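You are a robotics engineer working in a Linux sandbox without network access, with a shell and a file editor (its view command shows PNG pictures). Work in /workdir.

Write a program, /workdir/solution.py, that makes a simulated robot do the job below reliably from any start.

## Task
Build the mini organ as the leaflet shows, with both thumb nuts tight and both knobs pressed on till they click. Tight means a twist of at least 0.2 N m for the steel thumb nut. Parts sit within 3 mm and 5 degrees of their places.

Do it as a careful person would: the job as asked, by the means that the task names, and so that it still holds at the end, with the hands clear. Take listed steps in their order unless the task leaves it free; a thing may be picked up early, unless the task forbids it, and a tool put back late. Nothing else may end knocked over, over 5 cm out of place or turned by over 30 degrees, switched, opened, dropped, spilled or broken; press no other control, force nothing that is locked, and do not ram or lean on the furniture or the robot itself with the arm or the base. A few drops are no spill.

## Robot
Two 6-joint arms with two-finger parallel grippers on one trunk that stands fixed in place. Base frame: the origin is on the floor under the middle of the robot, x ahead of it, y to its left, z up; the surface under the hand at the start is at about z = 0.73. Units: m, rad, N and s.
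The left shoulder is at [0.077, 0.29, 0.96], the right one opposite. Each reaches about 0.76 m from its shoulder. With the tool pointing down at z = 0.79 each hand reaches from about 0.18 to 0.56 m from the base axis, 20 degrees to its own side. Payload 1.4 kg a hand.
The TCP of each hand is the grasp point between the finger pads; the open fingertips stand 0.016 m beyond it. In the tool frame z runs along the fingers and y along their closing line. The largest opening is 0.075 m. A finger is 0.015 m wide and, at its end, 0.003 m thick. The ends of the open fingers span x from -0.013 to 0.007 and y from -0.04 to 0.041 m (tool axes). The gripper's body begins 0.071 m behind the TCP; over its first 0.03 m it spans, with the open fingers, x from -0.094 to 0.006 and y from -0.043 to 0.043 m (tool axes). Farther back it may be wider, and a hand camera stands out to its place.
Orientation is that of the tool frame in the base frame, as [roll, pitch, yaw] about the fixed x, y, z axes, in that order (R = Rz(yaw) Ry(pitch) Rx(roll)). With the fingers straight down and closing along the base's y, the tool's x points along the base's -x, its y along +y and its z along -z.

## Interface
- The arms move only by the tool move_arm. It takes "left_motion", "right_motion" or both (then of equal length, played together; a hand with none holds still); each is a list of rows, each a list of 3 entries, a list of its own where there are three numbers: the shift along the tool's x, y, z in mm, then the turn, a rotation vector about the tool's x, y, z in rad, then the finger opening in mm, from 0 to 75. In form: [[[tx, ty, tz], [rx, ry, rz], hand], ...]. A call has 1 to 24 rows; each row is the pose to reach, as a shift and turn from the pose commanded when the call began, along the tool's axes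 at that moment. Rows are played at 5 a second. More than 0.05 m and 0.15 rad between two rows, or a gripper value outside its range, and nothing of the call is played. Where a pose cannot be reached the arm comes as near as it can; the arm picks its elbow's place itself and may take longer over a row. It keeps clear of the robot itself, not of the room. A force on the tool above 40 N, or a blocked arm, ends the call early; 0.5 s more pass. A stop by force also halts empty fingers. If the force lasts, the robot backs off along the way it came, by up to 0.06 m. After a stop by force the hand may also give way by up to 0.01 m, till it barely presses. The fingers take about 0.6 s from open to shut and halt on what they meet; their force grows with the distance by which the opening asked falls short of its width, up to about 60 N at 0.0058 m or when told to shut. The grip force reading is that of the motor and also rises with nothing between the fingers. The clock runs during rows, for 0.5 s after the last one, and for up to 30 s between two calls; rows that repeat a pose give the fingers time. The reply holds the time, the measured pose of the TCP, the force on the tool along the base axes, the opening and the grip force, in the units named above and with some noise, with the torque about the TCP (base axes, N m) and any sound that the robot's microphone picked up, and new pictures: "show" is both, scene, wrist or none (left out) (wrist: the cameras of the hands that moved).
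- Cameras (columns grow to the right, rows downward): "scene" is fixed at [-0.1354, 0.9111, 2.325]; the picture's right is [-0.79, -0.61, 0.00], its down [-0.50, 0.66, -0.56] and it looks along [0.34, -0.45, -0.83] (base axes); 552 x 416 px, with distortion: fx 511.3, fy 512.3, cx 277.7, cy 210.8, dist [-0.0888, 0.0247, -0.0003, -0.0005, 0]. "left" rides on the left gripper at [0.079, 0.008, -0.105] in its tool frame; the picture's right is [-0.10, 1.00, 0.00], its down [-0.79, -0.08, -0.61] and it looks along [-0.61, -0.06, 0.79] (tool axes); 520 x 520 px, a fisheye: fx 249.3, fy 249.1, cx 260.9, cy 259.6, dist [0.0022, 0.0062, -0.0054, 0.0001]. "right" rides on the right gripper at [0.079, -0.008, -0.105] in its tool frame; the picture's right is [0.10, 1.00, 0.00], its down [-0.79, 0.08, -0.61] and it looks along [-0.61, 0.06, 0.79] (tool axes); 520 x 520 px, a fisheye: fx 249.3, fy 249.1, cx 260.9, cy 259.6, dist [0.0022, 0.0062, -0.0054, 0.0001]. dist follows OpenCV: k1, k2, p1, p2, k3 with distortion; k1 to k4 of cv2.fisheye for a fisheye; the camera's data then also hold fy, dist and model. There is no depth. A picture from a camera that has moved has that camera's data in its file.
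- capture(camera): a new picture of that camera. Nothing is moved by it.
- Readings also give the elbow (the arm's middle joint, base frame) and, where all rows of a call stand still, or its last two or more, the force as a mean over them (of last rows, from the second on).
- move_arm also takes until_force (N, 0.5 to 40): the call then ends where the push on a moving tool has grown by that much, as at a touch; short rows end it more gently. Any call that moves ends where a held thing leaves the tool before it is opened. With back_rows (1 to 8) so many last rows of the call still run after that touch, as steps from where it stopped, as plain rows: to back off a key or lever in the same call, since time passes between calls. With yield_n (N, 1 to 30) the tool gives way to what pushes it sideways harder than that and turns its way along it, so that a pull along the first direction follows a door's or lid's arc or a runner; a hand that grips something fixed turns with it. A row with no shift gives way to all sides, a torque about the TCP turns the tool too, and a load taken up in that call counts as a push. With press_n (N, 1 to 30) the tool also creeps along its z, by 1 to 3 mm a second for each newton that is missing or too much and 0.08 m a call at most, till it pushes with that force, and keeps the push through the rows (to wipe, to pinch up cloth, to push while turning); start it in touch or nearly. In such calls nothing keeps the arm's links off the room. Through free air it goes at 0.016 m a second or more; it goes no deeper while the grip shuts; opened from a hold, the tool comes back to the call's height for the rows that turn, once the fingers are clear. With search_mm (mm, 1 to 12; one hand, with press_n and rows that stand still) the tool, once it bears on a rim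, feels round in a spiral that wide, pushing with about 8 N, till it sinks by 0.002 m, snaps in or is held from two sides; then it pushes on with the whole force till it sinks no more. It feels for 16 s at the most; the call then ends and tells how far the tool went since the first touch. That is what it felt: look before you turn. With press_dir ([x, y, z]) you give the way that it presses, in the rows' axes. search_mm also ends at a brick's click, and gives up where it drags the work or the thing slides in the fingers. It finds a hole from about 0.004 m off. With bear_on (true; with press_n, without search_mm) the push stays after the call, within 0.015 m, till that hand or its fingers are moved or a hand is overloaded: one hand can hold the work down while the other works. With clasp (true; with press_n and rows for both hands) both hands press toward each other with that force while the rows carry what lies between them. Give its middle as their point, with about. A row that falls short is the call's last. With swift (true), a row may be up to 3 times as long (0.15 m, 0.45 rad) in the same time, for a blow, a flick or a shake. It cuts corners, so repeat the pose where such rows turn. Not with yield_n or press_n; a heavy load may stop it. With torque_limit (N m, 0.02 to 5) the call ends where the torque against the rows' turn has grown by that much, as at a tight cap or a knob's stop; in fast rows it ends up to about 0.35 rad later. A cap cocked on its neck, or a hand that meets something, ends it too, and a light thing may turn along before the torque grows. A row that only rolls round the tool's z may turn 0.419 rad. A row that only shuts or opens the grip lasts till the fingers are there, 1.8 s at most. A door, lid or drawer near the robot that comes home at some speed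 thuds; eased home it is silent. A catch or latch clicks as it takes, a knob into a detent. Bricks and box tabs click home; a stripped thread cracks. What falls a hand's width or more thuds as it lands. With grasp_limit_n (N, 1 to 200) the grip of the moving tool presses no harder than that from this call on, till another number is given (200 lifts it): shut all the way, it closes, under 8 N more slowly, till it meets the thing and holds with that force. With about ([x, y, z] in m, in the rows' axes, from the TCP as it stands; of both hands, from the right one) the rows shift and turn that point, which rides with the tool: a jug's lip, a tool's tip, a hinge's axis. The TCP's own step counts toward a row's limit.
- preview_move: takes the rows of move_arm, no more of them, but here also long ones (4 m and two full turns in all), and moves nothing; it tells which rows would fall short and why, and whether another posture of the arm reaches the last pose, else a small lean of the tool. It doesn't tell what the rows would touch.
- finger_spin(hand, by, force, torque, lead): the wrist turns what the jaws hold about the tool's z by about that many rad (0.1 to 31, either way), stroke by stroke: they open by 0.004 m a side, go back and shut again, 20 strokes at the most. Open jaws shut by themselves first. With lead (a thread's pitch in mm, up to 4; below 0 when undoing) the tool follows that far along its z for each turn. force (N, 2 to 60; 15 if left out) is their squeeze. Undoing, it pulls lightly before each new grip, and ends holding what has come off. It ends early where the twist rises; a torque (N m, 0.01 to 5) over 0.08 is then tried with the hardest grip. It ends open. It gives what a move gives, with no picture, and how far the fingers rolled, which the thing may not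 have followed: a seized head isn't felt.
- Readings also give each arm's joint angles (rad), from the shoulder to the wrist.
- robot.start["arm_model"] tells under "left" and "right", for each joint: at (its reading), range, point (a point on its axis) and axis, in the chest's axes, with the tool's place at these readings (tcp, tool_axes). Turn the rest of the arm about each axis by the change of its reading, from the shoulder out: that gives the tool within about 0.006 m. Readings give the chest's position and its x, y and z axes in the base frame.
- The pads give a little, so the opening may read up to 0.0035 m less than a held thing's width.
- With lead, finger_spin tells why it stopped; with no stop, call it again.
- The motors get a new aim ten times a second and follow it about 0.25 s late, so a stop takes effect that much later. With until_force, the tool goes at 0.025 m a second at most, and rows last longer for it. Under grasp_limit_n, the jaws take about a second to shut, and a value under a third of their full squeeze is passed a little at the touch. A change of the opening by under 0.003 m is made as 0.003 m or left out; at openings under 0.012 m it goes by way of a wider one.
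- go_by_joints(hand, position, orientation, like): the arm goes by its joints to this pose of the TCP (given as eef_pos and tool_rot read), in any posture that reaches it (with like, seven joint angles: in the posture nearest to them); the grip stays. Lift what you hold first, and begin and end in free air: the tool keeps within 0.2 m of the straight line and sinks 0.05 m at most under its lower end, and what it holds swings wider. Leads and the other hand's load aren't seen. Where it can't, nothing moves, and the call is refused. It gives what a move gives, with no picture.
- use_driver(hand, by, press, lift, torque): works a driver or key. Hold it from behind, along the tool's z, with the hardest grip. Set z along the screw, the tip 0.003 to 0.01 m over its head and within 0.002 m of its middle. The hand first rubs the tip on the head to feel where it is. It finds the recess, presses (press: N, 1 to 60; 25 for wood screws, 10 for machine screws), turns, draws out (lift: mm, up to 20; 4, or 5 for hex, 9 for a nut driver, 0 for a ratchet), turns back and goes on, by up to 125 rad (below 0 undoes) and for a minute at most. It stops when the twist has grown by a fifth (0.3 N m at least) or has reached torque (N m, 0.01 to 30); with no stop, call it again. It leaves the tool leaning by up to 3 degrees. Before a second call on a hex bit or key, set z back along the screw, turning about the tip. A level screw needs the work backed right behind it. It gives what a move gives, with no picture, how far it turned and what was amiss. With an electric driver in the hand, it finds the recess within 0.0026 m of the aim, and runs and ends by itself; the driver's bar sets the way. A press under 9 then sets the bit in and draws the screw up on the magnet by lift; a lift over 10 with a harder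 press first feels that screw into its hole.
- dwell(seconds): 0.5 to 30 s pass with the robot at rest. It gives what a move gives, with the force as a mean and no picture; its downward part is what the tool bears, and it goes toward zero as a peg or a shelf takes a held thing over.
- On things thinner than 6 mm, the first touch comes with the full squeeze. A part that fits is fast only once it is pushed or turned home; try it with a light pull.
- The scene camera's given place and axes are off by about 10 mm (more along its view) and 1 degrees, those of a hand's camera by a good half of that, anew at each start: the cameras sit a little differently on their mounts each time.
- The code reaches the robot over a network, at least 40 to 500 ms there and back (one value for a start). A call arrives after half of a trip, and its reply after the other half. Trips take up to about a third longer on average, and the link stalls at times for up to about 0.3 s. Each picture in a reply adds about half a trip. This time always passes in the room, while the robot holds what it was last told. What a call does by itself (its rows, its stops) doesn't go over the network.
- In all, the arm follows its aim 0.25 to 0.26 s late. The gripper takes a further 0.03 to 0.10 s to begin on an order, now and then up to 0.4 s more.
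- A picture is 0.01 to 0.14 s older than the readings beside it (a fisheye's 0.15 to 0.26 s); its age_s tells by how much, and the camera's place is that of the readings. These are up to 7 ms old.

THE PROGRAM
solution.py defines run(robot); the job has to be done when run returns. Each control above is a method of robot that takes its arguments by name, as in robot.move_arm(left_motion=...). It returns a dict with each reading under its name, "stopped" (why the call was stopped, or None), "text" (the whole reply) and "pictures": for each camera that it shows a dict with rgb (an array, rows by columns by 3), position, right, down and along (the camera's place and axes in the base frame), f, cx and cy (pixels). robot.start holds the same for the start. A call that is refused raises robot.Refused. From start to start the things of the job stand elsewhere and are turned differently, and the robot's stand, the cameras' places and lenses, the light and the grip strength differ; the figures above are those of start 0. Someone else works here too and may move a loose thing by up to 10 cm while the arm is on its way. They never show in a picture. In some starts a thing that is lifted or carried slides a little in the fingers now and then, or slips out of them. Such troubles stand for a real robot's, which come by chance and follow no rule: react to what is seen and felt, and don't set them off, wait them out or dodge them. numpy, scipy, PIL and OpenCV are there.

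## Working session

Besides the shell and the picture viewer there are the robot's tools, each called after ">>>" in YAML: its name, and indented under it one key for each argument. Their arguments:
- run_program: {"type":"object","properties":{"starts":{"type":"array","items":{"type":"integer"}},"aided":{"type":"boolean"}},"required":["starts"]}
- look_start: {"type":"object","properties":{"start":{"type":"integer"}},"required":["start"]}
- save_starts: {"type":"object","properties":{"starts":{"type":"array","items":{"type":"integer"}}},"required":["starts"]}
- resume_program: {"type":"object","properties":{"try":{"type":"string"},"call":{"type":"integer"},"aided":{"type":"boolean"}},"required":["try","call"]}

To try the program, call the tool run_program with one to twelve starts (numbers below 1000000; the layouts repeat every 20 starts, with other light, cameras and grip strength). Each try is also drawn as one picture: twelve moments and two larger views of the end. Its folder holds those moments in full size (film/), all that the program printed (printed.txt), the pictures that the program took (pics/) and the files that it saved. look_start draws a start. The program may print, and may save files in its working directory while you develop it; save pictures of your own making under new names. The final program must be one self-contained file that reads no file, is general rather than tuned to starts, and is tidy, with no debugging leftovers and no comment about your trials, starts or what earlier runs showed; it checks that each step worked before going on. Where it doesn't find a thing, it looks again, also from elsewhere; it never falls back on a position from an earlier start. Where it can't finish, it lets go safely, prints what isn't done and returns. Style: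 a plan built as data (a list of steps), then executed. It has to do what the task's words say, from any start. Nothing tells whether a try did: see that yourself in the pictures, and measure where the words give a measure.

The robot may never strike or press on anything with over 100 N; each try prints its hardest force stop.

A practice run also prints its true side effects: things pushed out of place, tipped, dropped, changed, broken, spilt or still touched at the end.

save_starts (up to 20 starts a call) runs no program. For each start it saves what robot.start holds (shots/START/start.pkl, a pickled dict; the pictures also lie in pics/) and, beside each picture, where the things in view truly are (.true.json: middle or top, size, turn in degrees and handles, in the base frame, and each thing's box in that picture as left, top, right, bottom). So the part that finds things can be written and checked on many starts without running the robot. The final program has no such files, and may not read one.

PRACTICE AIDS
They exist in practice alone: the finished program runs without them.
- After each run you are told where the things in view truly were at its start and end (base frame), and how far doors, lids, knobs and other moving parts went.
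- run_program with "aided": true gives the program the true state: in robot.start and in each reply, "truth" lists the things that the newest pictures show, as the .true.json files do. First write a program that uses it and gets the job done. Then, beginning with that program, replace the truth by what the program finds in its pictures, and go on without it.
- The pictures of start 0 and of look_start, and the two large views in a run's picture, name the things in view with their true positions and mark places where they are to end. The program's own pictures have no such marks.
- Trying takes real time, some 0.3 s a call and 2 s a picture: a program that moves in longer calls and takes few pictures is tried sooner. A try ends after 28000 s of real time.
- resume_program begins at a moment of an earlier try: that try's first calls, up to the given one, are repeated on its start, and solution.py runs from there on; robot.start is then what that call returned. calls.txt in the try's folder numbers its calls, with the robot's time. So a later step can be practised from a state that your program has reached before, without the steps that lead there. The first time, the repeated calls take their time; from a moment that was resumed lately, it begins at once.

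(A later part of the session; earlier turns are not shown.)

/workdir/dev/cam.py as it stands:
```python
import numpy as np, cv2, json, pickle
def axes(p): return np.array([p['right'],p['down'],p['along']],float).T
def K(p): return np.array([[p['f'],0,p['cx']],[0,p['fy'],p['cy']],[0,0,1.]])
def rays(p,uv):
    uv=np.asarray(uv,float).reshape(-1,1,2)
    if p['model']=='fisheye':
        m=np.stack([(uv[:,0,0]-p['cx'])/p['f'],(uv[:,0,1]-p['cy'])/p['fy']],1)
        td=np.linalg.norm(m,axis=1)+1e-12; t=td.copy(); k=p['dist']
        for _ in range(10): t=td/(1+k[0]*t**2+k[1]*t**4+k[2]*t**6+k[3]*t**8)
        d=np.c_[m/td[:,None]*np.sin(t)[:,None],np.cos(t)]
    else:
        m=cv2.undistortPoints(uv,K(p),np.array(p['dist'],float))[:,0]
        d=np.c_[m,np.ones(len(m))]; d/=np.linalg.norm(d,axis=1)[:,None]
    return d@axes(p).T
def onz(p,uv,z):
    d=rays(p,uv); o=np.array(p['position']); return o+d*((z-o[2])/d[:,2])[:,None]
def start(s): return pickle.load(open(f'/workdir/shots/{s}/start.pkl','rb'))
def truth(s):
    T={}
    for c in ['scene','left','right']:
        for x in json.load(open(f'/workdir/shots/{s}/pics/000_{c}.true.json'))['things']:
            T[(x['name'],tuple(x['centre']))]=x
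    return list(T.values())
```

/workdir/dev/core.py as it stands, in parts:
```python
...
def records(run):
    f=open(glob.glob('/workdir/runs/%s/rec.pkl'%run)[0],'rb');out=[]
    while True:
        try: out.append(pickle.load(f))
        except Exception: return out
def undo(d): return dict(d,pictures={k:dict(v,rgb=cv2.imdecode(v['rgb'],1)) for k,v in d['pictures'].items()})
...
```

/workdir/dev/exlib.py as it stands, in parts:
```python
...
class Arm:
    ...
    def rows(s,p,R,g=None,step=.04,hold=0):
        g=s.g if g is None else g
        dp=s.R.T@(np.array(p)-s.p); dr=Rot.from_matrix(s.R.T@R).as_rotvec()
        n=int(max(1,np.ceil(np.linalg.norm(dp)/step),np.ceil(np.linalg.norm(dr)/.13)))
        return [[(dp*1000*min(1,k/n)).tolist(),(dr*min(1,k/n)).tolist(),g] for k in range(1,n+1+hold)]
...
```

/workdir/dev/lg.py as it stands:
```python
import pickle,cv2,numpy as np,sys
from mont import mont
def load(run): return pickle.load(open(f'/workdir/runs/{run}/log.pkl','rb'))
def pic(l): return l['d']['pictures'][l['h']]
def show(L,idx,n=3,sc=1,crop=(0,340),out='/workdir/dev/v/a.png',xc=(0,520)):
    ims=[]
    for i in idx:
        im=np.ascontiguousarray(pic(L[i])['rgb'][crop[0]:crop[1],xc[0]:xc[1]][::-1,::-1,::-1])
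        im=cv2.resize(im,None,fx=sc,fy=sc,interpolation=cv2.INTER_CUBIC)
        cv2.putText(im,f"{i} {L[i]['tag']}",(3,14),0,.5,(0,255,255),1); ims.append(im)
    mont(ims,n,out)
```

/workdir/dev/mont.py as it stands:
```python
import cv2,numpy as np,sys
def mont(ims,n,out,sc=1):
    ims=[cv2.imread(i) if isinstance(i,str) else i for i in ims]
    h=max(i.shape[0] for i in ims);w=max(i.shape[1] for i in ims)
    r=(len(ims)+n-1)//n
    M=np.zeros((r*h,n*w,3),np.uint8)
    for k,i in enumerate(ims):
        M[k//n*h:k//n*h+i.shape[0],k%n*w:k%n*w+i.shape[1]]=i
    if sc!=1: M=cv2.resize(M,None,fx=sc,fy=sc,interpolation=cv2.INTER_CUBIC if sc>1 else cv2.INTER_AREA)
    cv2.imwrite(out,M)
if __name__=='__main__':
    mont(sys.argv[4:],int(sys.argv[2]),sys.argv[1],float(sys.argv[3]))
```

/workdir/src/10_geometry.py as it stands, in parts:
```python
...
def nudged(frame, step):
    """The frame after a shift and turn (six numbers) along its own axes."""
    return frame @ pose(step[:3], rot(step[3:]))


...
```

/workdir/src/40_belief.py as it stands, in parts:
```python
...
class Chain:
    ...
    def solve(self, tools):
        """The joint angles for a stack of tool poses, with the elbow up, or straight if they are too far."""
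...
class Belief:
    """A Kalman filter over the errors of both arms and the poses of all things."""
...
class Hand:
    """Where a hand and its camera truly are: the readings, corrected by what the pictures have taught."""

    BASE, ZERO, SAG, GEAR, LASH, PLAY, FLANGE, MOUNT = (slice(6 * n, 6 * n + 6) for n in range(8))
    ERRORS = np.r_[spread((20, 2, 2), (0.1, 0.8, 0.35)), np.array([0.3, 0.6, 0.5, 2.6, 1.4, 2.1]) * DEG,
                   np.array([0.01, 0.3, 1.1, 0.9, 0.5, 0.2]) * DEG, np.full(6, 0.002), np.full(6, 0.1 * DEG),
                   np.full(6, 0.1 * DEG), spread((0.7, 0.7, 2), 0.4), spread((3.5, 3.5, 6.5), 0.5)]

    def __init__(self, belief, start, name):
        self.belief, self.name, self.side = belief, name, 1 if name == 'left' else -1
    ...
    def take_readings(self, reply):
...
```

```bash
cd /workdir/runs; grep -v 'things +' 009_start0/notes.txt | cut -c1-170 | sed 's/  */ /g' | head -120
```

```text
 15 66 plan strip left cost 0.3 tips [0. 0. 2.1] pitch 10 False
 18 78 pick strip left 70.0 moved [ 0. -0.1 -0. 0. -0. -0. ] miss [1.9 1.8 2.3]
 19 81 pick strip left 10.055034074122318 moved [ 0. -0.1 -0. 0. -0. -0. ] miss [-2.3 -0.8 -0.7]
 20 83 steer [ 1.1 -1.8 0.7] [-0. -0.2 0.3]
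 21 85 steer [ 0.6 0.5 -0.2] [-0.2 0.1 -0.2]
 22 86 steer [-0.6 0.5 3.1] [ 0.1 0. -0.2]
 23 88 steer [-0.4 1. 2.8] [ 0.2 0.3 -0.1]
 24 90 steer [-0.2 0.6 2.6] [-0.1 0.2 -0.4]
 25 93 shut [-0.2 0.1 2.7 0.1 -0.2 0.4] gap 13.3 of 13.8 12.3
 27 100 carry strip True True in hand [ 0.1 0.8 -3.4 -0.5 -0.1 -0.9] at [ 0.4 0.7 35.2 -0.3 -0.5 -0.8]
 28 103 carry strip True True in hand [ 0.1 0.6 -3.8 -0.7 -0. -0.8] at [ 0. 1. 13.2 -0.1 0.3 -0.1]
 29 105 carry strip True True in hand [ 0.1 0.3 -3.8 -0.6 0. -0.9] at [0.2 1.1 7.3 0.1 0. 0. ]
 30 107 carry strip True True in hand [ 0.1 0.5 -3.8 -0.6 0.1 -0.9] at [-0.5 -0.2 6.4 0. 0. 0. ]
 31 110 carry strip True True in hand [ 0.1 0.6 -3.7 -0.6 0.1 -0.9] at [ 0.6 -1. 1.3 -0. -0.2 -0. ]
 31 110 misfit -1.0 [ 0.6 -1. 1.2 0.6 -1. 1.3] [0.2, -0.4, -0.5]
 34 116 SEATED strip True [ 0.1 -1.1 0.2 -0.8 -1.1 -0.3] [-0.4 -1.1 -0.1 0.2 0. -0.3]
 34 116 plan C/F key left cost 1.4 tips [22. 2.9 10.4] pitch 10 False
 37 125 pick C/F key left 70.0 moved [-0.3 -0. 0. -0. -0. 0. ] miss [ 1. -2.6 2. ]
 38 128 pick C/F key left 11.849604994671495 moved [-0.4 0. 0.1 -0. -0.1 0. ] miss [-1.9 1.6 -1.1]
 39 131 steer [-0.2 1.3 0.3] [-0.1 0.2 -0.2]
 40 133 steer [-0.8 -0.1 0.2] [-0. -0.1 -0.2]
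 41 135 shut [-0.8 0.1 0.3 0. 0.1 0.2] gap 15.7 of 16.6 36.4
 43 142 carry C/F key True True in hand [ 7.2 1.2 -13.7 1.8 -28.9 -0.6] at [ 7.7 0.4 42.4 1.3 -29.4 -0.3]
 44 145 carry C/F key True True in hand [ 7.4 1.2 -14.5 2. -28.5 -0.5] at [-56.9 20.6 18.9 0.7 -2.2 -1. ]
 45 148 carry C/F key True True in hand [ 7.6 1.2 -15. 2.1 -28.1 -0.5] at [-70.8 24.4 21.2 -0.1 0.4 0.4]
 46 150 carry C/F key True True in hand [ 7.8 1.2 -15.7 2.1 -27.5 -0.6] at [-64. 22.5 20.2 -0.2 0.8 -0.1]
 47 152 carry C/F key True True in hand [ 8.8 1.2 -17.2 2.2 -27.1 -0.6] at [-60.8 21.3 15.9 -0.4 0.2 -0.2]
 48 154 carry C/F key True True in hand [ 9.1 1.1 -17.5 2.1 -27.2 -0.6] at [-60.8 21.1 15.6 0.1 0.4 0. ]
 49 157 carry C/F key True True in hand [ 9.2 1.1 -17.6 2.1 -27.4 -0.6] at [-61. 21. 15.1 0.4 0.1 0.2]
 50 159 carry C/F key True True in hand [ 9.5 1.1 -17.8 2. -27.8 -0.5] at [-61.8 21.3 15. 0.2 0.2 -0. ]
 50 159 misfit 14 [-61.8 21.3 14.8 -61.8 21.4 15.1] [0.6, -0.6, 7.1]
 51 162 carry C/F key True True in hand [ 9.2 1.1 -17.7 2. -27.8 -0.5] at [-58.2 18.6 14.8 -0.6 -0.4 0.1]
 51 162 misfit 6 [-58.2 18.7 15.3 -58.2 18.5 14.4] [-8.2, 3.8, 12.9]
 52 165 STOP move_arm None t: 164.9 | left_eef_pos: [0.4416, 0.129, 0.8431] | left_tool_rot: [-3.054, -0.277, -3.138] | left_contact_force: [2.0, -0.1, -0.5] | left_wri
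 52 165 carry C/F key True True in hand [ 9.3 1.1 -17.7 2. -27.9 -0.5] at [-62.4 21.2 54.3 -0.6 -2.4 0.2]
 53 167 STOP move_arm None t: 166.8 | left_eef_pos: [0.4451, 0.1287, 0.835] | left_tool_rot: [-3.049, -0.276, -3.138] | left_contact_force: [2.0, -1.2, -0.5] | left_wri
 53 167 carry C/F key True True in hand [ 9.3 1.1 -17.7 2. -27.9 -0.5] at [-59.2 19.7 46.2 -0.9 -2.5 0.2]
 54 168 STOP move_arm None t: 168.5 | left_eef_pos: [0.4451, 0.1281, 0.8254] | left_tool_rot: [-3.053, -0.285, -3.14] | left_contact_force: [-1.0, 0.6, -0.6] | left_wri
 54 168 carry C/F key True True in hand [ 9.3 1.1 -17.7 2.1 -27.9 -0.5] at [-59. 19.5 37.2 -0.7 -2. 0.1]
 55 170 STOP move_arm None t: 170.2 | left_eef_pos: [0.4455, 0.1286, 0.8202] | left_tool_rot: [-3.058, -0.29, -3.138] | left_contact_force: [6.4, -2.3, -0.4] | left_wri
 55 170 carry C/F key True True in hand [ 9.3 1.1 -17.8 2.1 -28.1 -0.5] at [-59.4 20.3 32.1 -0.3 -1.8 0.1]
 56 172 STOP move_arm None t: 171.8 | left_eef_pos: [0.4463, 0.1282, 0.8135] | left_tool_rot: [-3.061, -0.299, -3.136] | left_contact_force: [0.2, -0.1, 0.5] | left_wri
 56 172 carry C/F key True True in hand [ 9.2 1.1 -17.8 2.1 -28.2 -0.4] at [-58.5 20. 25.4 -0.2 -1.4 0.1]
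 57 173 STOP move_arm None t: 173.4 | left_eef_pos: [0.4451, 0.128, 0.8092] | left_tool_rot: [-3.06, -0.306, -3.14] | left_contact_force: [-7.7, 2.3, -0.1] | left_wrist
 57 173 carry C/F key True True in hand [ 9.2 1.1 -17.8 2.1 -28.2 -0.4] at [-59.7 20.3 21.7 -0.2 -1.1 0. ]
 58 175 STOP move_arm None t: 175.0 | left_eef_pos: [0.4464, 0.1284, 0.8087] | left_tool_rot: [-3.058, -0.304, -3.137] | left_contact_force: [4.9, -1.3, -1.9] | left_wr
 58 175 carry C/F key True True in hand [ 9.2 1.1 -17.8 2.1 -28.2 -0.4] at [-58.9 20. 20.8 -0.2 -1.1 0.1]
 59 177 STOP move_arm None t: 176.6 | left_eef_pos: [0.4472, 0.1279, 0.8034] | left_tool_rot: [-3.054, -0.305, -3.138] | left_contact_force: [-4.3, 1.4, 0.0] | left_wri
 59 177 carry C/F key True True in hand [ 9.2 1.1 -17.8 2.1 -28.2 -0.4] at [-58.3 19.2 16.1 -0.5 -1.1 0.2]
 59 177 misfit 14 [-58.3 19.4 17.1 -58.3 19. 15.1] [-4.3, 1.4, 0.0]
 60 178 STOP move_arm None t: 178.3 | left_eef_pos: [0.4489, 0.1274, 0.8024] | left_tool_rot: [-3.054, -0.304, -3.138] | left_contact_force: [-2.1, 0.7, 2.0] | left_wri
 60 178 carry C/F key True True in hand [ 9. 1.1 -17.6 2.1 -27.8 -0.4] at [-56.5 18.4 15. -0.5 -0.8 0.2]
 60 178 misfit 6 [-56.5 18.6 15.8 -56.5 18.2 14.3] [-2.1, 0.7, 2.0]
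 61 180 STOP move_arm None t: 179.9 | left_eef_pos: [0.4481, 0.1283, 0.8037] | left_tool_rot: [-3.056, -0.307, -3.136] | left_contact_force: [6.5, -2.4, -0.4] | left_wr
 61 180 carry C/F key True True in hand [ 8.9 1.1 -17.6 2.1 -27.6 -0.4] at [-56.9 18.7 15.3 -0.5 -0.5 0.2]
 62 182 STOP move_arm None t: 181.5 | left_eef_pos: [0.4455, 0.129, 0.8045] | left_tool_rot: [-3.058, -0.312, -3.137] | left_contact_force: [7.1, -2.1, -0.7] | left_wri
 62 182 carry C/F key True True in hand [ 9. 1.1 -17.5 2.1 -27.4 -0.4] at [-59. 19.8 15.5 -0.4 -0.1 0.1]
 63 183 STOP move_arm None t: 182.9 | left_eef_pos: [0.4452, 0.1292, 0.804] | left_tool_rot: [-3.058, -0.314, -3.136] | left_contact_force: [2.3, -1.7, -0.6] | left_wri
 63 183 carry C/F key True True in hand [ 9. 1.1 -17.5 2.1 -27.3 -0.4] at [-60.3 20.3 16.1 -0.4 0.3 0.2]
 64 184 STOP move_arm None t: 184.5 | left_eef_pos: [0.448, 0.1278, 0.8075] | left_tool_rot: [-3.06, -0.3, -3.138] | left_contact_force: [-1.7, 0.7, -1.0] | left_wrist_
 64 184 carry C/F key True True in hand [ 9. 1.1 -17.5 2.1 -27.3 -0.4] at [-56.6 19.8 19.8 -0.3 -0.5 0.2]
 65 186 STOP move_arm None t: 186.2 | left_eef_pos: [0.4481, 0.1278, 0.8036] | left_tool_rot: [-3.059, -0.304, -3.136] | left_contact_force: [4.9, -1.0, -1.3] | left_wr
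 65 186 carry C/F key True True in hand [ 9. 1.1 -17.5 2.1 -27.3 -0.4] at [-54.2 19.1 16.8 -0.5 -0.9 0.2]
 66 188 STOP move_arm None t: 188.0 | left_eef_pos: [0.4477, 0.1276, 0.8033] | left_tool_rot: [-3.066, -0.304, -3.138] | left_contact_force: [-2.8, 0.7, 0.1] | left_wri
 66 188 carry C/F key True True in hand [ 9. 1.1 -17.5 2.1 -27.3 -0.4] at [-57.2 20.4 16.1 0. -0.4 0.2]
 67 189 STOP move_arm None t: 189.4 | left_eef_pos: [0.4508, 0.1267, 0.8036] | left_tool_rot: [-3.061, -0.291, -3.138] | left_contact_force: [-2.4, 1.0, -0.2] | left_wr
 67 189 carry C/F key True True in hand [ 9. 1.1 -17.5 2.1 -27.3 -0.4] at [-53.6 19.6 15.7 -0.2 -1.1 0.2]
 68 191 STOP move_arm None t: 191.1 | left_eef_pos: [0.448, 0.1267, 0.8029] | left_tool_rot: [-3.067, -0.302, -3.136] | left_contact_force: [2.1, -0.7, 1.4] | left_wris
 68 191 carry C/F key True True in hand [ 9. 1.1 -17.5 2.1 -27.3 -0.4] at [-56.5 20. 15. 0.1 -0.4 0.3]
 68 191 misfit 14 [-56.5 20.3 15.4 -56.5 19.7 14.6] [2.1, -0.7, 1.4]
 69 193 STOP move_arm None t: 193.0 | left_eef_pos: [0.4577, 0.1218, 0.8027] | left_tool_rot: [-3.034, -0.265, 3.133] | left_contact_force: [4.7, -1.6, 4.5] | left_wris
 69 193 carry C/F key True True in hand [ 7.9 1.1 -16.9 2. -25.4 -0.5] at [-43.4 12.2 15. -2. -1.2 -0.3]
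 69 193 misfit 6 [-43.4 11.8 16.2 -43.4 12.5 13.9] [4.7, -1.6, 4.5]
 71 196 STOP move_arm None t: 196.0 | left_eef_pos: [0.4473, 0.125, 0.7966] | left_tool_rot: [-3.053, -0.312, 3.136] | left_contact_force: [1.7, 0.1, -0.2] | left_wrist
 72 198 STOP move_arm None t: 197.6 | left_eef_pos: [0.4453, 0.1256, 0.8124] | left_tool_rot: [-3.049, -0.3, 3.134] | left_contact_force: [2.2, -0.6, -0.1] | left_wrist
 72 198 SEATED C/F key False [ 0. -0. -0. -0. 0. 0.] [0. 0. 0. 0. 0. 0.]
 72 198 plan C/F key left cost 0.7 tips [22. 2.9 7.7] pitch 20 False
 73 200 STOP move_arm None t: 199.6 | left_eef_pos: [0.4436, 0.1274, 0.819] | left_tool_rot: [-3.051, -0.304, 3.137] | left_contact_force: [-7.8, 1.4, -0.4] | left_wris
 74 200 pick C/F key left 70.0 moved [-0. 0. -0. 0. -0. -0.] miss [-122.8 -137.2 -8.9]
 75 203 pick C/F key left 14.507307504596952 moved [-0. 0. 0. 0. 0. 0.] miss [ 3. -3.7 2.1]
 76 206 steer [ 0.2 -0.1 0.9] [0.2 0.3 0.1]
 77 208 steer [ 0.3 -0.7 0.5] [ 0.1 -0.1 -0.1]
 78 210 shut [ 0.5 0.7 0.3 -0.1 0.1 0.1] gap 15.9 of 16.6 35.8
 80 217 carry C/F key True True in hand [ 0.5 0.3 1.7 -0.5 -0.3 -0.4] at [ 1.6 -1.3 58. -0.7 -0.9 -0.3]
 81 219 carry C/F key True True in hand [ 0.4 0.3 1.9 -0.6 -0.3 -0.5] at [-0.9 0.2 31.5 -0.1 0.1 -0.3]
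 82 222 carry C/F key True True in hand [ 0.4 0.3 1.9 -0.6 -0.3 -0.5] at [-0.2 -0.2 26.2 -0.2 0.1 -0.2]
 83 224 carry C/F key True True in hand [ 0.4 0.3 1.9 -0.7 -0.2 -0.5] at [ 1. -0.1 13.6 0.1 -0.3 0.3]
 83 224 misfit 14 [ 1. 0.2 13.9 1. -0.3 13.4] [-0.4, -0.2, 0.1]
 84 226 carry C/F key True True in hand [ 0.4 0.3 1.9 -0.7 -0.2 -0.6] at [ 0.1 0.4 5.9 0.3 0.1 -0. ]
 84 226 misfit 6 [0.1 0.4 5.8 0.1 0.4 6. ] [-1.8, 1.1, 0.6]
 85 228 carry C/F key True True in hand [ 0.5 0.3 1.9 -0.6 -0.1 -0.6] at [ 0.3 0.1 -0.1 -0.1 0.2 -0.1]
 85 228 misfit -1.0 [ 0.3 0.1 -0.3 0.3 0.2 0.1] [0.0, 0.4, 1.2]
 88 234 SEATED C/F key True [ 0.6 0.2 -0.2 0.6 -0.3 -0.2] [ 0.6 -0.1 -0.2 0. -0. 0.3]
 88 234 plan D/G/A key left cost 0.3 tips [22. 0. 6.9] pitch 10 False
 89 241 pick D/G/A key left 70.0 moved [ 0.7 -0.4 0.1 -0. -0.2 -0.2] miss [ 1.7 -1. 4.6]
 90 244 pick D/G/A key left 15.690828292782385 moved [ 0.8 -0.5 0.2 -0.1 -0.3 -0.3] miss [-1.8 -0.7 -4.4]
 91 246 steer [-1. 1.3 0.7] [-0.2 0.2 0.2]
 92 248 steer [ 0.2 -0.2 -0.2] [ 0. 0. -0.3]
 93 250 steer [ 0. -0.4 0.9] [-0. -0.1 -0. ]
 94 252 shut [0.2 0.4 0.9 0. 0.1 0. ] gap 10.1 of 10.9 35.5
 96 259 carry D/G/A key True True in hand [ 0.3 0.4 0.4 -0.3 0.3 -0.6] at [ 1.3 -0.5 55.6 -0.3 -0.6 -0.9]
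 97 262 carry D/G/A key True True in hand [ 0.2 0.4 0.5 -0.4 0.3 -0.6] at [ 0.7 -0.1 33.7 0.1 -0.4 0.3]
 98 264 carry D/G/A key True True in hand [ 0.3 0.4 0.5 -0.3 0.2 -0.7] at [-1.4 -0.1 24.3 -0.1 0.4 -0.6]
 99 266 carry D/G/A key True True in hand [ 0.3 0.5 0.5 -0.4 0.2 -0.7] at [ 1.7 0.4 23.8 0.2 -0.2 0.3]
100 268 carry D/G/A key True True in hand [ 0.3 0.5 0.6 -0.3 0.2 -0.7] at [-1. 1.3 24.4 0.1 -0.3 -0. ]
101 270 carry D/G/A key True True in hand [ 0.3 0.5 0.6 -0.3 0.2 -0.7] at [ 0.3 -1.8 26.6 -0.4 0. 0.1]
102 273 carry D/G/A key True True in hand [ 0.3 0.5 0.6 -0.2 0.2 -0.8] at [-0.6 -0. 21.8 0.1 0.3 -0.3]
103 275 carry D/G/A key True True in hand [ 0.3 0.5 0.6 -0.2 0.2 -0.8] at [ 0.8 -0.1 13. -0. -0.3 0. ]
103 275 misfit 14 [ 0.8 -0.1 13.3 0.8 -0.2 12.7] [1.3, -0.7, 0.3]
104 277 carry D/G/A key True True in hand [ 0.3 0.5 0.6 -0.2 0.2 -0.8] at [-0.3 -0.1 7. 0. -0. 0. ]
104 277 misfit 6 [-0.3 -0.1 7.1 -0.3 -0.1 7. ] [0.3, 1.1, 0.4]
105 279 carry D/G/A key True True in hand [ 0.3 0.5 0.5 -0.2 0.2 -0.8] at [-0.1 -0. -0. 0. 0.1 0. ]
105 279 misfit -1.0 [-0.1 -0. -0.1 -0.1 -0. 0.1] [-1.9, 0.6, -0.2]
108 285 SEATED D/G/A key True [-0.1 -0.3 0. -0.1 -0.4 0.3] [-0.1 -0.4 0.2 -0.1 0.1 0. ]
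108 285 plan black key left cost 0.7 tips [ 0. 0. 19.2] pitch 20 False
110 292 pick black key left 70.0 moved [-0.6 1.3 0.7 -0.1 0.2 -0.2] miss [ 2.7 -0.9 4.2]
111 295 pick black key left 13.93983806359654 moved [-0.7 1.2 0.8 -0.4 0.2 -0.1] miss [ 0.1 -1.4 -0.3]
112 298 steer [-1.4 -0.2 -0.2] [-0. 0. 0.]
113 299 steer [ 0.5 -0.2 0.3] [-0.1 0. -0.2]
114 301 shut [ 0.5 -0.3 0.1 0.1 -0. 0.2] gap 9.9 of 10.3 36.2
```

```bash
cd /workdir/runs; for s in 0 1 11 14; do ls -l --time-style=full-iso 009_start$s | awk '{print $7,$9}' | cut -c1-8,19- | tr '\n' ' '; echo; done; cat > /workdir/dev/n.sh <<'EOF'
#!/bin/bash
# usage: n.sh run from to
awk -v a=${2:-0} -v b=${3:-99999} '($1+0>=a && $1+0<=b) || $1+0==0' /workdir/runs/$1/notes.txt | sed 's/  */ /g; s/\[ /[/g; s/ \]/]/g; s/| .*_eef_pos.*//; s/-0\. /0 /g; s/\. / /g; s/True/T/g; s/False/F/g; s/\(\.[0-9]\)[0-9]\{4,\}/\1/g' | cut -c1-${W:-190}
EOF
chmod +x /workdir/dev/n.sh; /workdir/dev/n.sh 009_start11 14 60; /workdir/dev/n.sh 009_start1 14 36;  /workdir/dev/n.sh 009_start14 14 34
```

```text
  00:00:00 calls.txt 03:15:33 film 00:00:00 film.png 03:15:01 notes.txt 03:15:00 pics 03:15:01 printed.txt 03:15:01 rec.pkl 03:04:18 snap_0015.pkl 03:06:06 snap_0034.pkl 03:09:41 snap_0072.pkl 03:10:52 snap_0088.pkl 03:12:35 snap_0108.pkl 03:15:01 snap_0132.pkl 03:02:38 solution.py 
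  00:00:00 calls.txt 03:19:39 film 00:00:00 film.png 03:18:45 notes.txt 03:18:45 pics 03:18:45 printed.txt 03:18:45 rec.pkl 03:04:09 snap_0015.pkl 03:05:35 snap_0032.pkl 03:15:41 snap_0115.pkl 03:18:45 snap_0137.pkl 03:02:35 solution.py 
  00:00:00 calls.txt 03:14:28 film 00:00:00 film.png 03:13:58 notes.txt 03:13:58 pics 03:13:58 printed.txt 03:13:58 rec.pkl 03:04:16 snap_0015.pkl 03:05:34 snap_0032.pkl 03:08:09 snap_0055.pkl 03:09:54 snap_0077.pkl 03:12:32 snap_0101.pkl 03:13:58 snap_0115.pkl 03:02:38 solution.py 
  00:00:00 calls.txt 03:20:47 film 00:00:00 film.png 03:19:26 notes.txt 03:17:54 pics 03:19:26 printed.txt 03:19:26 rec.pkl 03:04:34 snap_0015.pkl 03:06:12 snap_0032.pkl 03:19:26 snap_0122.pkl 03:02:38 solution.py 
 15 67 plan board left cost 1.1 tips [0 0 8.7] pitch 20 F
 18 79 pick board left 70.0 moved [0.1 0 0 0 0 0.] miss [-0.1 1.9 -1.4]
 19 82 pick board left 26 moved [0.2 -0.1 0.1 0 0 0.1] miss [1.8 -0.8 3.3]
 20 84 steer [0 0.1 -1.6] [0.1 -0.1 0.1]
 21 86 steer [-2.4 1.7 -2.1] [-0.4 0.3 -0.2]
 22 88 steer [0.8 -1.2 -1.3] [0.1 0 0.4]
 23 90 steer [0.5 -0.9 4.] [0.5 -0.2 -0.3]
 24 92 shut [1.8 1 3.5 -0.5 0.2 0.3] gap 22.8 of 23.8 31.6
 26 99 carry board T T in hand [-0.1 0.1 -2.5 0.4 1.2 0.2] at [-1.3 -0.2 41.5 0.6 1.4 0.3]
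 27 102 carry board T T in hand [-0.2 0.1 -2.3 0.4 1.2 0.2] at [-0.8 -0.2 17.7 0 0 0.]
 28 104 carry board T T in hand [-0.1 0.2 -2.3 0.4 1.2 0.2] at [-0.2 0.2 12.2 -0.2 -0.2 -0.]
 29 107 carry board T T in hand [-0.1 0.2 -2.3 0.4 1.3 0.1] at [0 0.4 1.3 -0.1 -0.1 0.]
 29 107 misfit -1.0 [0 0.4 1.2 0.1 0.4 1.3] [-0.2, 1.1, 1.5]
 32 113 SEATED board F [0 0 0 0 0 0.] [0 0 0 0 0 0.]
 32 113 plan strip left cost 2.5 tips [0 -50 1.2] pitch 0 F
 34 121 pick strip left 70.0 moved [0 0.1 0 0 0 0.] miss [0.6 1.2 0.9]
 35 124 pick strip left 10.8 moved [0.1 0.2 0 0 0 0.] miss [0 0.5 20.1]
 36 125 STOP move_arm stopped in row 4 (left hand): the force on the tool passed its limit at 50 N (the readings are from after the stop); the commanded pose is now the measured one t: 125.4
 36 125 steer [-7.3 0.1 25.3] [-1.9 2.1 0.3]
 37 128 steer [0.7 1.3 2.8] [-0.1 -0.2 -0.5]
 38 130 steer [-1.5 0.2 8.6] [-0.8 0.6 0.4]
 39 131 STOP move_arm stopped in row 4 (left hand): the force on the tool passed its limit at 45 N (the readings are from after the stop); the commanded pose is now the measured one t: 131.1
 39 131 steer [-6.9 -0.6 11.3] [-1.8 1.7 1.]
 40 133 steer [-1.9 0 2.7] [-0.3 0.4 -0.1]
 41 136 shut [-0.8 -1.8 2.7 0.3 -0.4 0.1] gap 13.2 of 13.8 16.1
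 45 150 carry strip T T in hand [-0.7 -2 -1.7 0.2 0.2 0.8] at [0.7 -0.5 31.8 0.9 -0.4 1.4]
 46 153 carry strip T T in hand [-0.7 -2.6 -1.7 0.4 0.1 0.8] at [0.6 -0.6 14.6 0.5 -0.2 -0.2]
 47 155 carry strip T T in hand [-0.6 -3.3 -2 0.7 -0.1 0.7] at [0.8 -0.8 7.8 0.2 -0.6 -0.2]
 48 157 carry strip T T in hand [-0.6 -3.9 -2.2 0.9 -0.3 0.7] at [0.9 -1 7.8 0.4 -0.2 -0.]
 49 160 carry strip T T in hand [-0.6 -4.4 -2.4 1.1 -0.1 0.6] at [-0.5 -0.7 6.4 0.1 0.5 -0.2]
 50 162 carry strip T T in hand [-0.6 -4.9 -2.5 1.4 0 0.6] at [-0.6 -0.1 5.7 0.2 -0.1 0.3]
 51 164 carry strip T T in hand [-0.6 -5.4 -2.5 1.6 -0.1 0.5] at [-0.9 -0.3 6.3 0.2 0.1 -0.3]
 52 166 carry strip T T in hand [-0.6 -5.5 -3.1 1.5 -0.1 0.5] at [1.3 -1.8 0.5 -0.3 -0.4 0.1]
 52 166 misfit -1.0 [1.1 -1.8 0.1 1.6 -1.8 0.9] [-0.6, 0.6, 1.7]
 55 172 SEATED strip T [0.7 -0.1 1.2 1.9 -0.1 2.8] [1.3 -0.1 2 -0.5 0.2 0.4]
 55 172 plan C/F key left cost 1.3 tips [22 2.9 9.5] pitch 0 F
 58 182 pick C/F key left 70.0 moved [-0.7 -0.5 0 0 0 0.1] miss [2 -0.1 -0.9]
 59 186 pick C/F key left 12.5 moved [-0.6 -0.5 0.1 0 0 0.1] miss [-0.3 -1.1 -2.2]
 60 188 steer [1.9 0 1.1] [0.1 -0.1 -0.2]
 15 65 plan board right cost 1.5 tips [0 0 9.5] pitch 30 F
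 16 70 pick board right 70.0 moved [0.7 0.4 0 0 0 0.1] miss [-1.5 0.7 1.1]
 17 73 pick board right 26 moved [0.6 0.4 0 0 0 0.1] miss [-3.4 -1.3 -4.3]
 18 75 steer [1.1 0 1.] [-0.2 -0.4 -0.5]
 19 77 steer [-0.8 0 -0.9] [0.4 0.2 0.2]
 20 79 shut [-1.1 0.1 -0.3 -0.4 -0.2 -0.2] gap 23.1 of 23.8 29.5
 22 86 carry board T T in hand [0.1 0 1.7 -0.1 1 0.3] at [-1.4 -0.3 40.3 -0.2 1.6 0.3]
 23 88 carry board T T in hand [0.1 -0.1 1.9 0 1 0.3] at [0.1 -0.9 17.5 0 0.2 0.1]
 24 91 carry board T T in hand [0.1 -0.1 1.9 -0.1 1 0.3] at [0.1 -0.7 12.6 -0.1 0.2 -0.]
 25 93 carry board T T in hand [0.1 -0.1 1.9 0 1 0.3] at [0.9 0.2 10.7 0.2 -0.1 -0.]
 26 95 carry board T T in hand [0.1 -0.1 1.9 -0.1 1 0.2] at [-0.9 0 10 -0.2 0 0.]
 27 97 carry board T T in hand [0 -0.1 1.9 -0.1 1 0.3] at [-0.9 0.9 10 0.2 0 0.2]
 28 99 carry board T T in hand [0.1 -0.1 1.9 -0.1 1.1 0.2] at [0.8 0.5 11.2 -0.1 -0.2 -0.2]
 29 101 carry board F T in hand [0.1 -0.1 1.9 -0.1 1.1 0.2] at [0.1 0.5 1.3 0 0 0.2]
 29 101 misfit -1.0 [-0.1 0.5 1.3 0.3 0.5 1.3] [-0.4, -0.4, 2.5]
 32 108 SEATED board F [0 0 0 0 0 -0.] [0 0 0 0 0 0.]
 32 108 plan strip right cost 2.1 tips [0 0 2.1] pitch 10 F
 35 117 pick strip right 70.0 moved [-0.1 0 0 0 0 0.] miss [1.9 0.7 1.6]
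 36 120 pick strip right 10.0 moved [-0.2 -0.1 0.1 0 0 0.] miss [0 1.1 1.9]
 15 77 plan board right cost 1.1 tips [0 0 8.7] pitch 20 F
 16 83 pick board right 70.0 moved [-0.2 0.1 0 0 0 -0.] miss [-0.6 1.5 0.9]
 17 86 pick board right 26 moved [-0.3 0 0.1 0 0 -0.] miss [-2.2 -0.6 -3.1]
 18 88 steer [0 0.1 0.2] [0.1 0 0.3]
 19 91 steer [-0.6 0.3 -0.6] [-0.1 0 -0.3]
 20 92 shut [-0.8 -0.3 -0.3 0.1 0 0.3] gap 23.0 of 23.8 35.3
 22 100 carry board T T in hand [0.9 -0.5 1.7 0 1.2 0.] at [0.6 -1 42.6 0.1 1.5 -0.]
 23 103 carry board T T in hand [0.7 -0.4 2 -0.2 1.1 -0.2] at [0.1 -1.7 17 -0.4 0.1 -0.2]
 24 106 carry board T T in hand [0.7 -0.3 2.1 -0.2 1.1 -0.2] at [1 0.5 13.2 -0.1 -0.3 -0.1]
 25 108 carry board T T in hand [0.7 -0.4 2.1 -0.3 1.1 -0.2] at [-0.7 -0.7 10 -0.4 0 0.2]
 26 111 carry board T T in hand [0.8 -0.4 2.1 -0.3 1.1 -0.2] at [-0.8 1.3 9.1 0.3 0 -0.3]
 27 113 carry board T T in hand [0.7 -0.3 2.1 -0.3 1.1 -0.2] at [-0.4 0.2 10.8 0 -0.1 0.4]
 28 116 carry board T T in hand [0.7 -0.3 2.1 -0.3 1 -0.2] at [2 2.1 13 0.3 -0.3 -0.]
 29 118 carry board T T in hand [0.8 -0.4 2 -0.2 1.1 -0.1] at [0.7 0.2 1.2 0.1 -0.2 0.1]
 29 118 misfit -1.0 [0.6 0.2 1.3 0.7 0.2 1.1] [0.4, -0.1, 2.2]
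 32 125 SEATED board F [0 0 0 0 0 -0.] [0 0 0 0 0 0.]
 32 125 plan cover right cost 0.5 tips [0 0 3.4] pitch 10 F
```

```bash
cd /workdir/dev; cat > v.py <<'EOF'
"""v.py [-s scale] [-c y0,y1,x0,x1] [-n cols] [-r] run:n,n,n ...  pictures with their matches"""
import sys,pickle,glob,cv2,numpy as np
from mont import mont
a=sys.argv[1:];sc=1;crop=(20,400,60,460);cols=4;raw=False;gamma=.75
def records(run):
    f=open(glob.glob('/workdir/runs/%s/rec.pkl'%run)[0],'rb');out=[]
    while True:
        try: out.append(pickle.load(f))
        except Exception: return out
while a[0][0]=='-':
    o=a.pop(0)
    if o=='-s': sc=float(a.pop(0))
    if o=='-c': crop=tuple(map(int,a.pop(0).split(',')))
    if o=='-n': cols=int(a.pop(0))
    if o=='-g': gamma=float(a.pop(0))
    if o=='-r': raw=True
ims=[]
for x in a:
    run,ns=x.split(':');R=records(run.replace('.','_start'))
    for n in map(int,ns.split(',')):
        c=[r for r in R if r[0]=='call' and r[1]>=n and r[4]['pictures']][0];n=c[1]
        for k,p in c[4]['pictures'].items():
            rgb=cv2.imdecode(p['rgb'],1);im=cv2.resize((255*(rgb[...,::-1]/255.)**gamma).astype(np.uint8),None,fx=sc,fy=sc,interpolation=cv2.INTER_CUBIC)
            for r in R:
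                if r[0]=='look' and r[1]==n and not raw:
                    print(run,n,[(m['kind'][:4],m['parent'],' '.join('%.2f'%v for v in m['sc'])) for m in r[3] if m['parent'] or m['kind']=='case' or not m['ok']])
                    for m in r[3]:
                        for q,h in zip(m['uv'],m['hits']): cv2.circle(im,tuple(np.round(((q+.5)*sc-.5)*8).astype(int)),5,((0,255,0) if m['ok'] else (0,255,255)) if h>.5 else (255,0,255),-1,cv2.LINE_AA,3)
            if k!='scene': im=np.ascontiguousarray(im[int(crop[0]*sc):int(crop[1]*sc),int(crop[2]*sc):int(crop[3]*sc)][::-1,::-1])
            cv2.putText(im,'%s:%d'%(run,n),(3,14),0,.5,(0,255,255),1);ims.append(im)
mont(ims,cols,'v/a.png')
EOF
python v.py -s 1.3 -n 3 -c 60,380,80,440 009.11:28,29,32 009.1:29,32 009.0:43; cd ../runs; ls -l --time-style=full-iso 009_start11/pics | awk '{print $7,$9}' | cut -c4-8,19-22 | tr '\n' ' '; head -30 009_start11/calls.txt | tail -8 | cut -c1-150
```

```text
009.11 28 [('case', None, '0.78 0.86 0.84 0.50 0.58 1.29'), ('boar', 'hand', '0.72 0.88 0.94 0.50 0.84 0.14')]
009.11 29 [('case', None, '0.77 0.86 0.93 0.50 0.55 0.96'), ('boar', 'hand', '0.61 0.59 0.95 0.50 0.84 0.29')]
009.11 32 [('case', None, '0.82 0.86 0.88 0.50 0.62 1.02'), ('boar', 'case', '0.14 0.07 0.93 0.50 0.88 1.95')]
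009.1 29 [('case', None, '0.73 0.82 0.83 0.50 0.54 1.25'), ('boar', 'hand', '0.50 0.48 0.94 0.50 0.77 0.22')]
009.1 32 [('case', None, '0.68 0.85 0.92 0.50 0.59 1.25'), ('boar', 'case', '0.15 0.03 0.97 0.50 0.98 1.16')]
009.0 43 [('case', None, '0.88 0.86 0.97 0.50 0.69 0.65'), ('C/F ', 'hand', '0.82 0.92 0.94 0.00 0.74 4.63')]
 00:00 000 00:00 000 00:00 000 00:00 000 00:00 000 00:00 000 00:00 002 00:00 002 00:00 004 00:00 004 00:00 005 00:00 005 00:00 007 00:00 007 00:00 009 00:00 009 00:00 010 00:00 010 00:00 012 00:00 012 00:00 015 00:00 015 00:00 017 00:00 017 00:00 018 00:00 018 00:00 020 00:00 020 00:00 021 00:00 021 00:00 023 00:00 023 00:00 028 00:00 028 00:00 029 00:00 029 00:00 039 00:00 039 00:00 040 00:00 040 00:00 042 00:00 042 00:00 043 00:00 043 00:00 047 00:00 047 00:00 050 00:00 050 00:00 051 00:00 051 00:00 064 00:00 064 00:00 065 00:00 065 00:00 067 00:00 067 00:00 068 00:00 068 00:00 069 00:00 069 00:00 070 00:00 070 00:00 072 00:00 072 00:00 073 00:00 073 00:00 076 00:00 076 00:00 080 00:00 080 00:00 082 00:00 082 00:00 089 00:00 089 00:00 090 00:00 090 00:00 091 00:00 091 00:00 093 00:00 093 00:00 094 00:00 094 00:00 095 00:00 095 00:00 096 00:00 096 00:00 097 00:00 097 00:00 099 00:00 099 00:00 100 00:00 100 00:00 103 00:00 103 00:00 104 00:00 104 00:00 106 00:00 106 00:00 112 00:00 112 00:00 113 00:00 113 00:00 114 00:00 114 00:00 115 00:00 115 00:00 116 00:00 116 00:00 117 00:00 117 00:00 119 00:00 119 00:00 120 00:00 120 00:00 121 00:00 121 00:00 122 00:00 122 00:00 123 00:00 123 00:00 124 00:00 124 00:00 126 00:00 126 00:00 127 00:00 127 00:00 128 00:00 128 00:00 131 00:00 131 00:00 132 00:00 132 00:00 134 00:00 134 00:00 138 00:00 138 00:00 139 00:00 139 00:00 141 00:00 141 00:00 142 00:00 142 00:00 143 00:00 143 00:00 144 00:00 144 00:00 147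 00:00 147 23 89.9 s move_arm
24 91.9 s move_arm
25 96.8 s move_arm
26 99.3 s move_arm
27 102.0 s move_arm
28 104.3 s move_arm
29 106.7 s move_arm
30 108.3 s move_arm
```

View /workdir/dev/v/a.png

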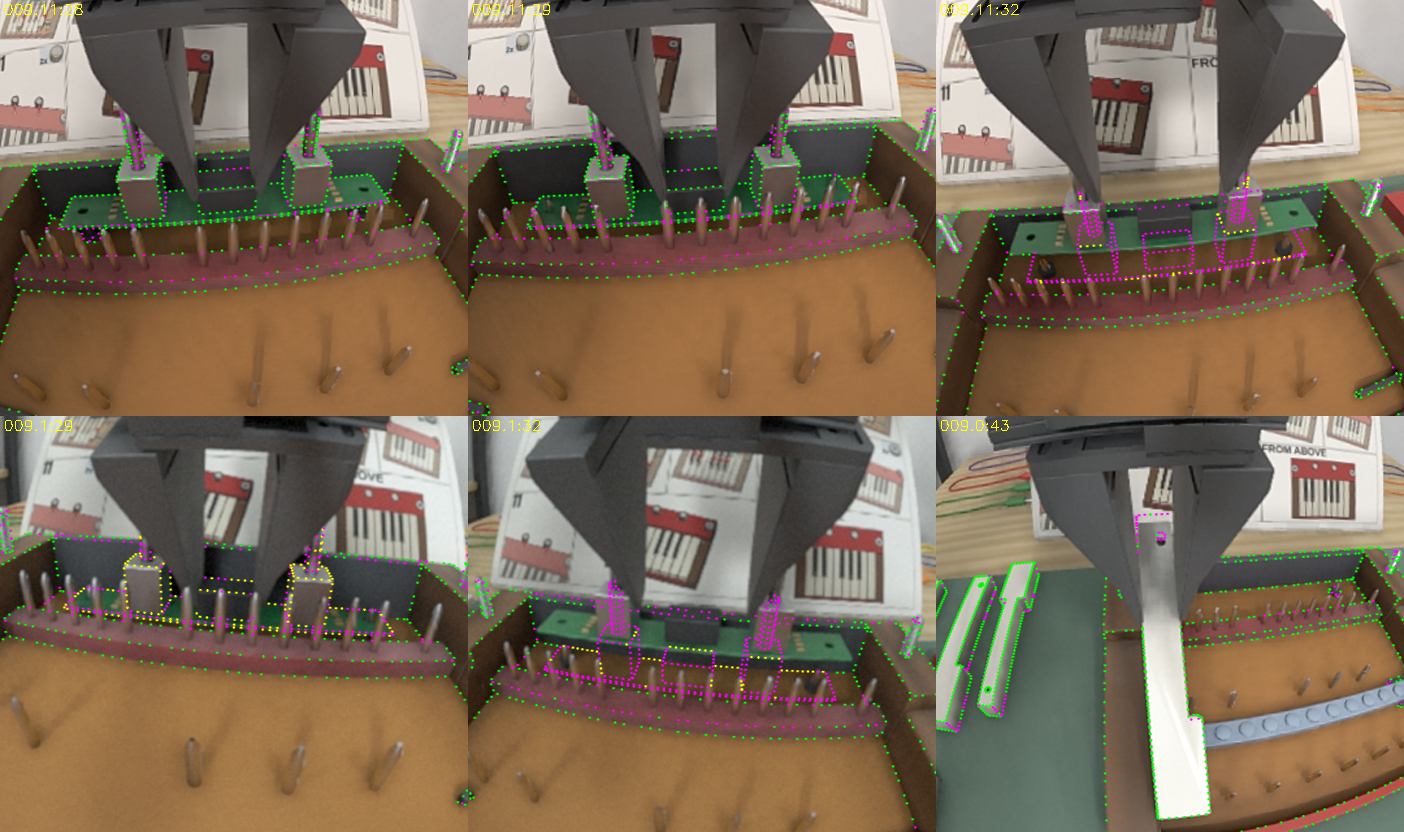

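```bash
cd /workdir/dev; cat > f1.py <<'EOF'
from core import *
def series(run):
    R=[r for r in records(run) if r[0]=='call'];st=undo(R[0][4]);out={}
    for name in('left','right'):
        h=Hand(Belief(),st,name);cmd=h.reading;rows=[];qc0=qm0=h.chain.solve(cmd)[0]
        for c in R[1:]:
            m=c[3].get(name+'_motion')
            if not m: continue
            h.take_readings(c[4]);path=h.chain.solve([nudged(cmd,np.r_[r[0],r[1]]) for r in m]);cmd=nudged(cmd,np.r_[m[-1][0],m[-1][1]])
            bad=bool(c[4]['stopped'] or 'as far as' in c[4]['text'])
            if bad: cmd=h.reading
            qc,qm=h.chain.solve([cmd,h.reading]);rows.append(dict(n=c[1],bad=bad,dc=(qc-qc0)*1e3,dm=(qm-qm0)*1e3,e=(qc-qm)*1e3,q=qm,nrows=len(m),path=path,gap=h.gap,f=c[4][name+'_contact_force'],dp=(h.reading-cmd)[:3,3]));qc0,qm0=qc,qm
        out[name]=rows
    return out
if __name__=='__main__':
    np.set_printoptions(precision=1,formatter={'float':lambda x:'%5.1f'%x if abs(x)<100 else '%5.0f'%x})
    for run,name,a,b in (('009_start11','left',55,116),):
        for r in series(run)[name]:
            if a<=r['n']<=b: print(r['n'],'B'*r['bad'],r['dc'][:5],r['e'][:5])
EOF
python f1.py
```

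```text
55  [ -0.6 -48.4 -30.2  78.3   0.1] [ -1.4  -9.2  -5.7  19.7 -13.9]
56  [  0.4 -51.9 -59.5   106  13.9] [ -2.1 -10.1  -9.6  17.3 -10.1]
57  [ -725  -418   614  -151  31.0] [ -5.7   2.9 -14.7  25.1  -4.5]
58  [  0.1  45.0  38.3 -83.0  -0.0] [ -1.6   5.8  -9.5  20.4  -4.5]
59  [ -3.9   174  68.7  -225 -12.0] [ -3.4  -1.7  -9.4  26.0  -5.8]
60  [ -0.7  34.3   9.9 -46.7  12.7] [ -1.9  -0.8  -3.2  21.1   2.2]
61  [  5.9   1.1   6.4  -4.9   1.9] [  1.3  -0.6 -10.9  27.2  -2.9]
62  [ -3.3   0.3 -14.7  13.1 -12.0] [ -0.3  -0.1  -8.5  23.0  -7.0]
63  [  0.0   0.0   0.0   0.0   0.0] [ -0.5  -0.4  -8.1  22.8  -6.1]
64  [  262   168  -716   526   6.9] [  1.4  12.6 -20.3  24.3  -8.5]
65  [  0.2  28.0  34.2 -62.0  -0.0] [  1.0  10.8 -10.6  16.5  -8.5]
66  [  4.7  48.5  19.3 -48.8 -16.3] [ -0.4  12.3 -13.6  20.9 -12.2]
67  [ -7.8  10.8   7.7 -16.9   8.2] [ -2.6   8.1 -13.3  21.4  -6.4]
68  [ -2.2 -13.2   1.0  -2.3  -8.7] [ -0.6  -2.2  -9.7  20.8  -7.8]
69  [  5.8  12.3  11.7  -2.8   9.4] [  1.3   9.8  -7.3  22.4  -6.4]
70  [  0.2   1.5  -9.5  -1.5 -12.7] [  0.9   8.5 -12.7  17.3 -15.4]
71  [ -1.2 -12.6   9.8 -13.5  -4.0] [  0.8  -2.6  -9.7  19.4 -10.6]
72  [ -0.4  28.2   6.6 -18.7  10.9] [  0.2   9.6  -9.7  20.8  -6.3]
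73  [ -1.2  18.4   7.1 -22.8  -8.8] [ -2.4  10.7  -7.5  16.7 -12.3]
74  [ -6.6   2.2   1.5  -3.3  -1.4] [ -4.6  12.5  -6.0  14.0 -13.7]
75  [  0.0   0.0   0.0   0.0   0.0] [  0.0  11.0  -3.2  10.9  -3.9]
76  [ -0.2 -50.3 -23.0  62.2  -0.1] [ -2.0  -2.1  -9.7  21.9 -10.8]
77  [ -1.5 -44.1 -36.5  80.4  -0.3] [ -2.4  -2.0 -14.8  21.7 -11.0]
78  [ -357   217  -358   131  30.6] [ -1.1  22.0 -22.0  20.2  -0.4]
79  [ -1.0   107  57.6  -145   1.2] [  0.8  17.8 -13.0  14.9  -2.8]
80  [  6.7   1.1   4.8  -6.5 -10.1] [  3.0  14.8 -11.9  16.2  -7.2]
81  [  1.5  22.0  10.4 -33.0   8.6] [  2.1  12.2  -9.6  14.2  -0.4]
82  [  0.0   0.0   0.0   0.0   0.0] [  2.0  10.1 -13.7  19.9  -2.7]
83  [  527  -301   129   155  -9.8] [  2.4  10.1 -18.9  24.9 -11.0]
84  [  0.4  34.0  45.0 -78.8  -0.0] [  0.3   7.8  -8.8  16.2 -10.5]
85  [ -6.4  39.6  30.5 -60.1 -17.4] [  1.1  -0.7  -4.8   4.5 -22.5]
86  [  9.6   1.6  13.0 -32.1 -16.6] [  1.3   0.3  -7.3  16.6 -17.1]
87  [ -8.8   0.2   3.3  11.4  12.0] [ -2.7  -0.3  -7.0  20.8  -8.5]
88  [ -4.1  -2.4   1.7 -11.8   1.1] [ -3.2  -0.5 -11.8  22.2  -8.9]
89  [ -1.6  13.4 -10.3  11.7  -4.7] [ -4.4   7.6 -12.1  21.9 -12.9]
90  [ -1.0  14.5  23.9 -41.2  -3.5] [ -4.8  15.7   5.0   0.9 -18.2]
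91  [  4.1 -72.7 -43.4  98.1  16.2] [ -0.3  -5.6 -12.7  22.6  -5.2]
92  [  0.9  37.2  24.6 -47.5 -12.0] [ -1.3  11.0 -13.4  20.8 -15.3]
93  [  0.3  17.5  -2.1 -13.2  -6.7] [ -0.3  11.4 -15.0  21.5 -15.6]
94  [  0.4  21.1  13.5 -31.7   3.3] [ -0.7  17.1  -0.9   3.7 -17.1]
95  [  0.3 -76.7 -35.0  91.3  13.2] [  0.4  -1.9 -17.3  28.6  -5.8]
96  [  0.8  42.3  18.9 -40.6 -11.9] [  0.5   8.0  -5.2  14.7 -17.0]
97  [  0.3   9.7  12.6 -24.8  -4.7] [ -0.1   6.9  -8.5  18.8 -16.3]
98  [  0.1  19.6   9.1 -29.0  -0.4] [  0.3  13.0   3.1   2.1 -21.2]
99  [  0.0   0.0   0.0   0.0   0.0] [  0.8  12.4   1.0   6.7 -16.4]
100  [ -1.7 -46.5 -31.9  67.9  -0.0] [ -1.4  -6.8  -8.3  18.2 -13.8]
101  [ -1.3 -40.2 -38.6  78.7  -0.0] [ -0.4  -3.3 -13.8  21.1 -11.0]
102  [ -398   142  -204  66.1  44.2] [ -2.9  17.4 -16.4  17.2  -5.8]
103  [ -4.9   103  62.2  -147 -10.6] [  1.2  11.7  -8.4  14.3  -6.8]
104  [  8.4  24.7  12.6 -38.9   9.5] [  2.3  13.9 -14.0  19.0  -6.0]
105  [  0.0   0.0   0.0   0.0   0.0] [  5.8   8.9 -12.4  20.5  -2.2]
106  [  301  -343   196   127  -8.4] [  1.4  -0.5  -8.5  14.7 -13.7]
107  [  0.3  36.3  43.5 -79.6  -0.0] [ -1.7  10.5 -10.7  18.7 -13.5]
108  [  0.6  53.7  14.5 -45.3 -21.8] [ -0.1   5.5  -7.8  14.8 -11.7]
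109  [ -0.9   4.0  11.3 -24.4  18.2] [ -0.1   4.9 -14.1  22.8  -7.2]
110  [ -0.0  22.2   7.9 -27.0 -11.2] [ -3.6   7.1 -13.6  22.2 -12.3]
111  [ -7.2  17.4   7.9 -25.3  -0.3] [ -5.1   4.5  -8.1  20.1 -12.3]
112  [ -0.0  12.5  11.2 -24.0  -0.8] [ -5.2   6.2  -3.8  12.8  -7.1]
113  [  0.0   0.0   0.0   0.0   0.0] [ -2.6   6.2  -5.3  13.9  -8.2]
114  [ -0.3 -52.3 -25.8  67.0  -0.1] [ -1.0  -6.6  -6.4  17.3  -6.4]
115  [ -0.4 -46.0 -32.4  78.2  -0.0] [ -0.4  -3.3 -10.1  17.6  -6.5]
```

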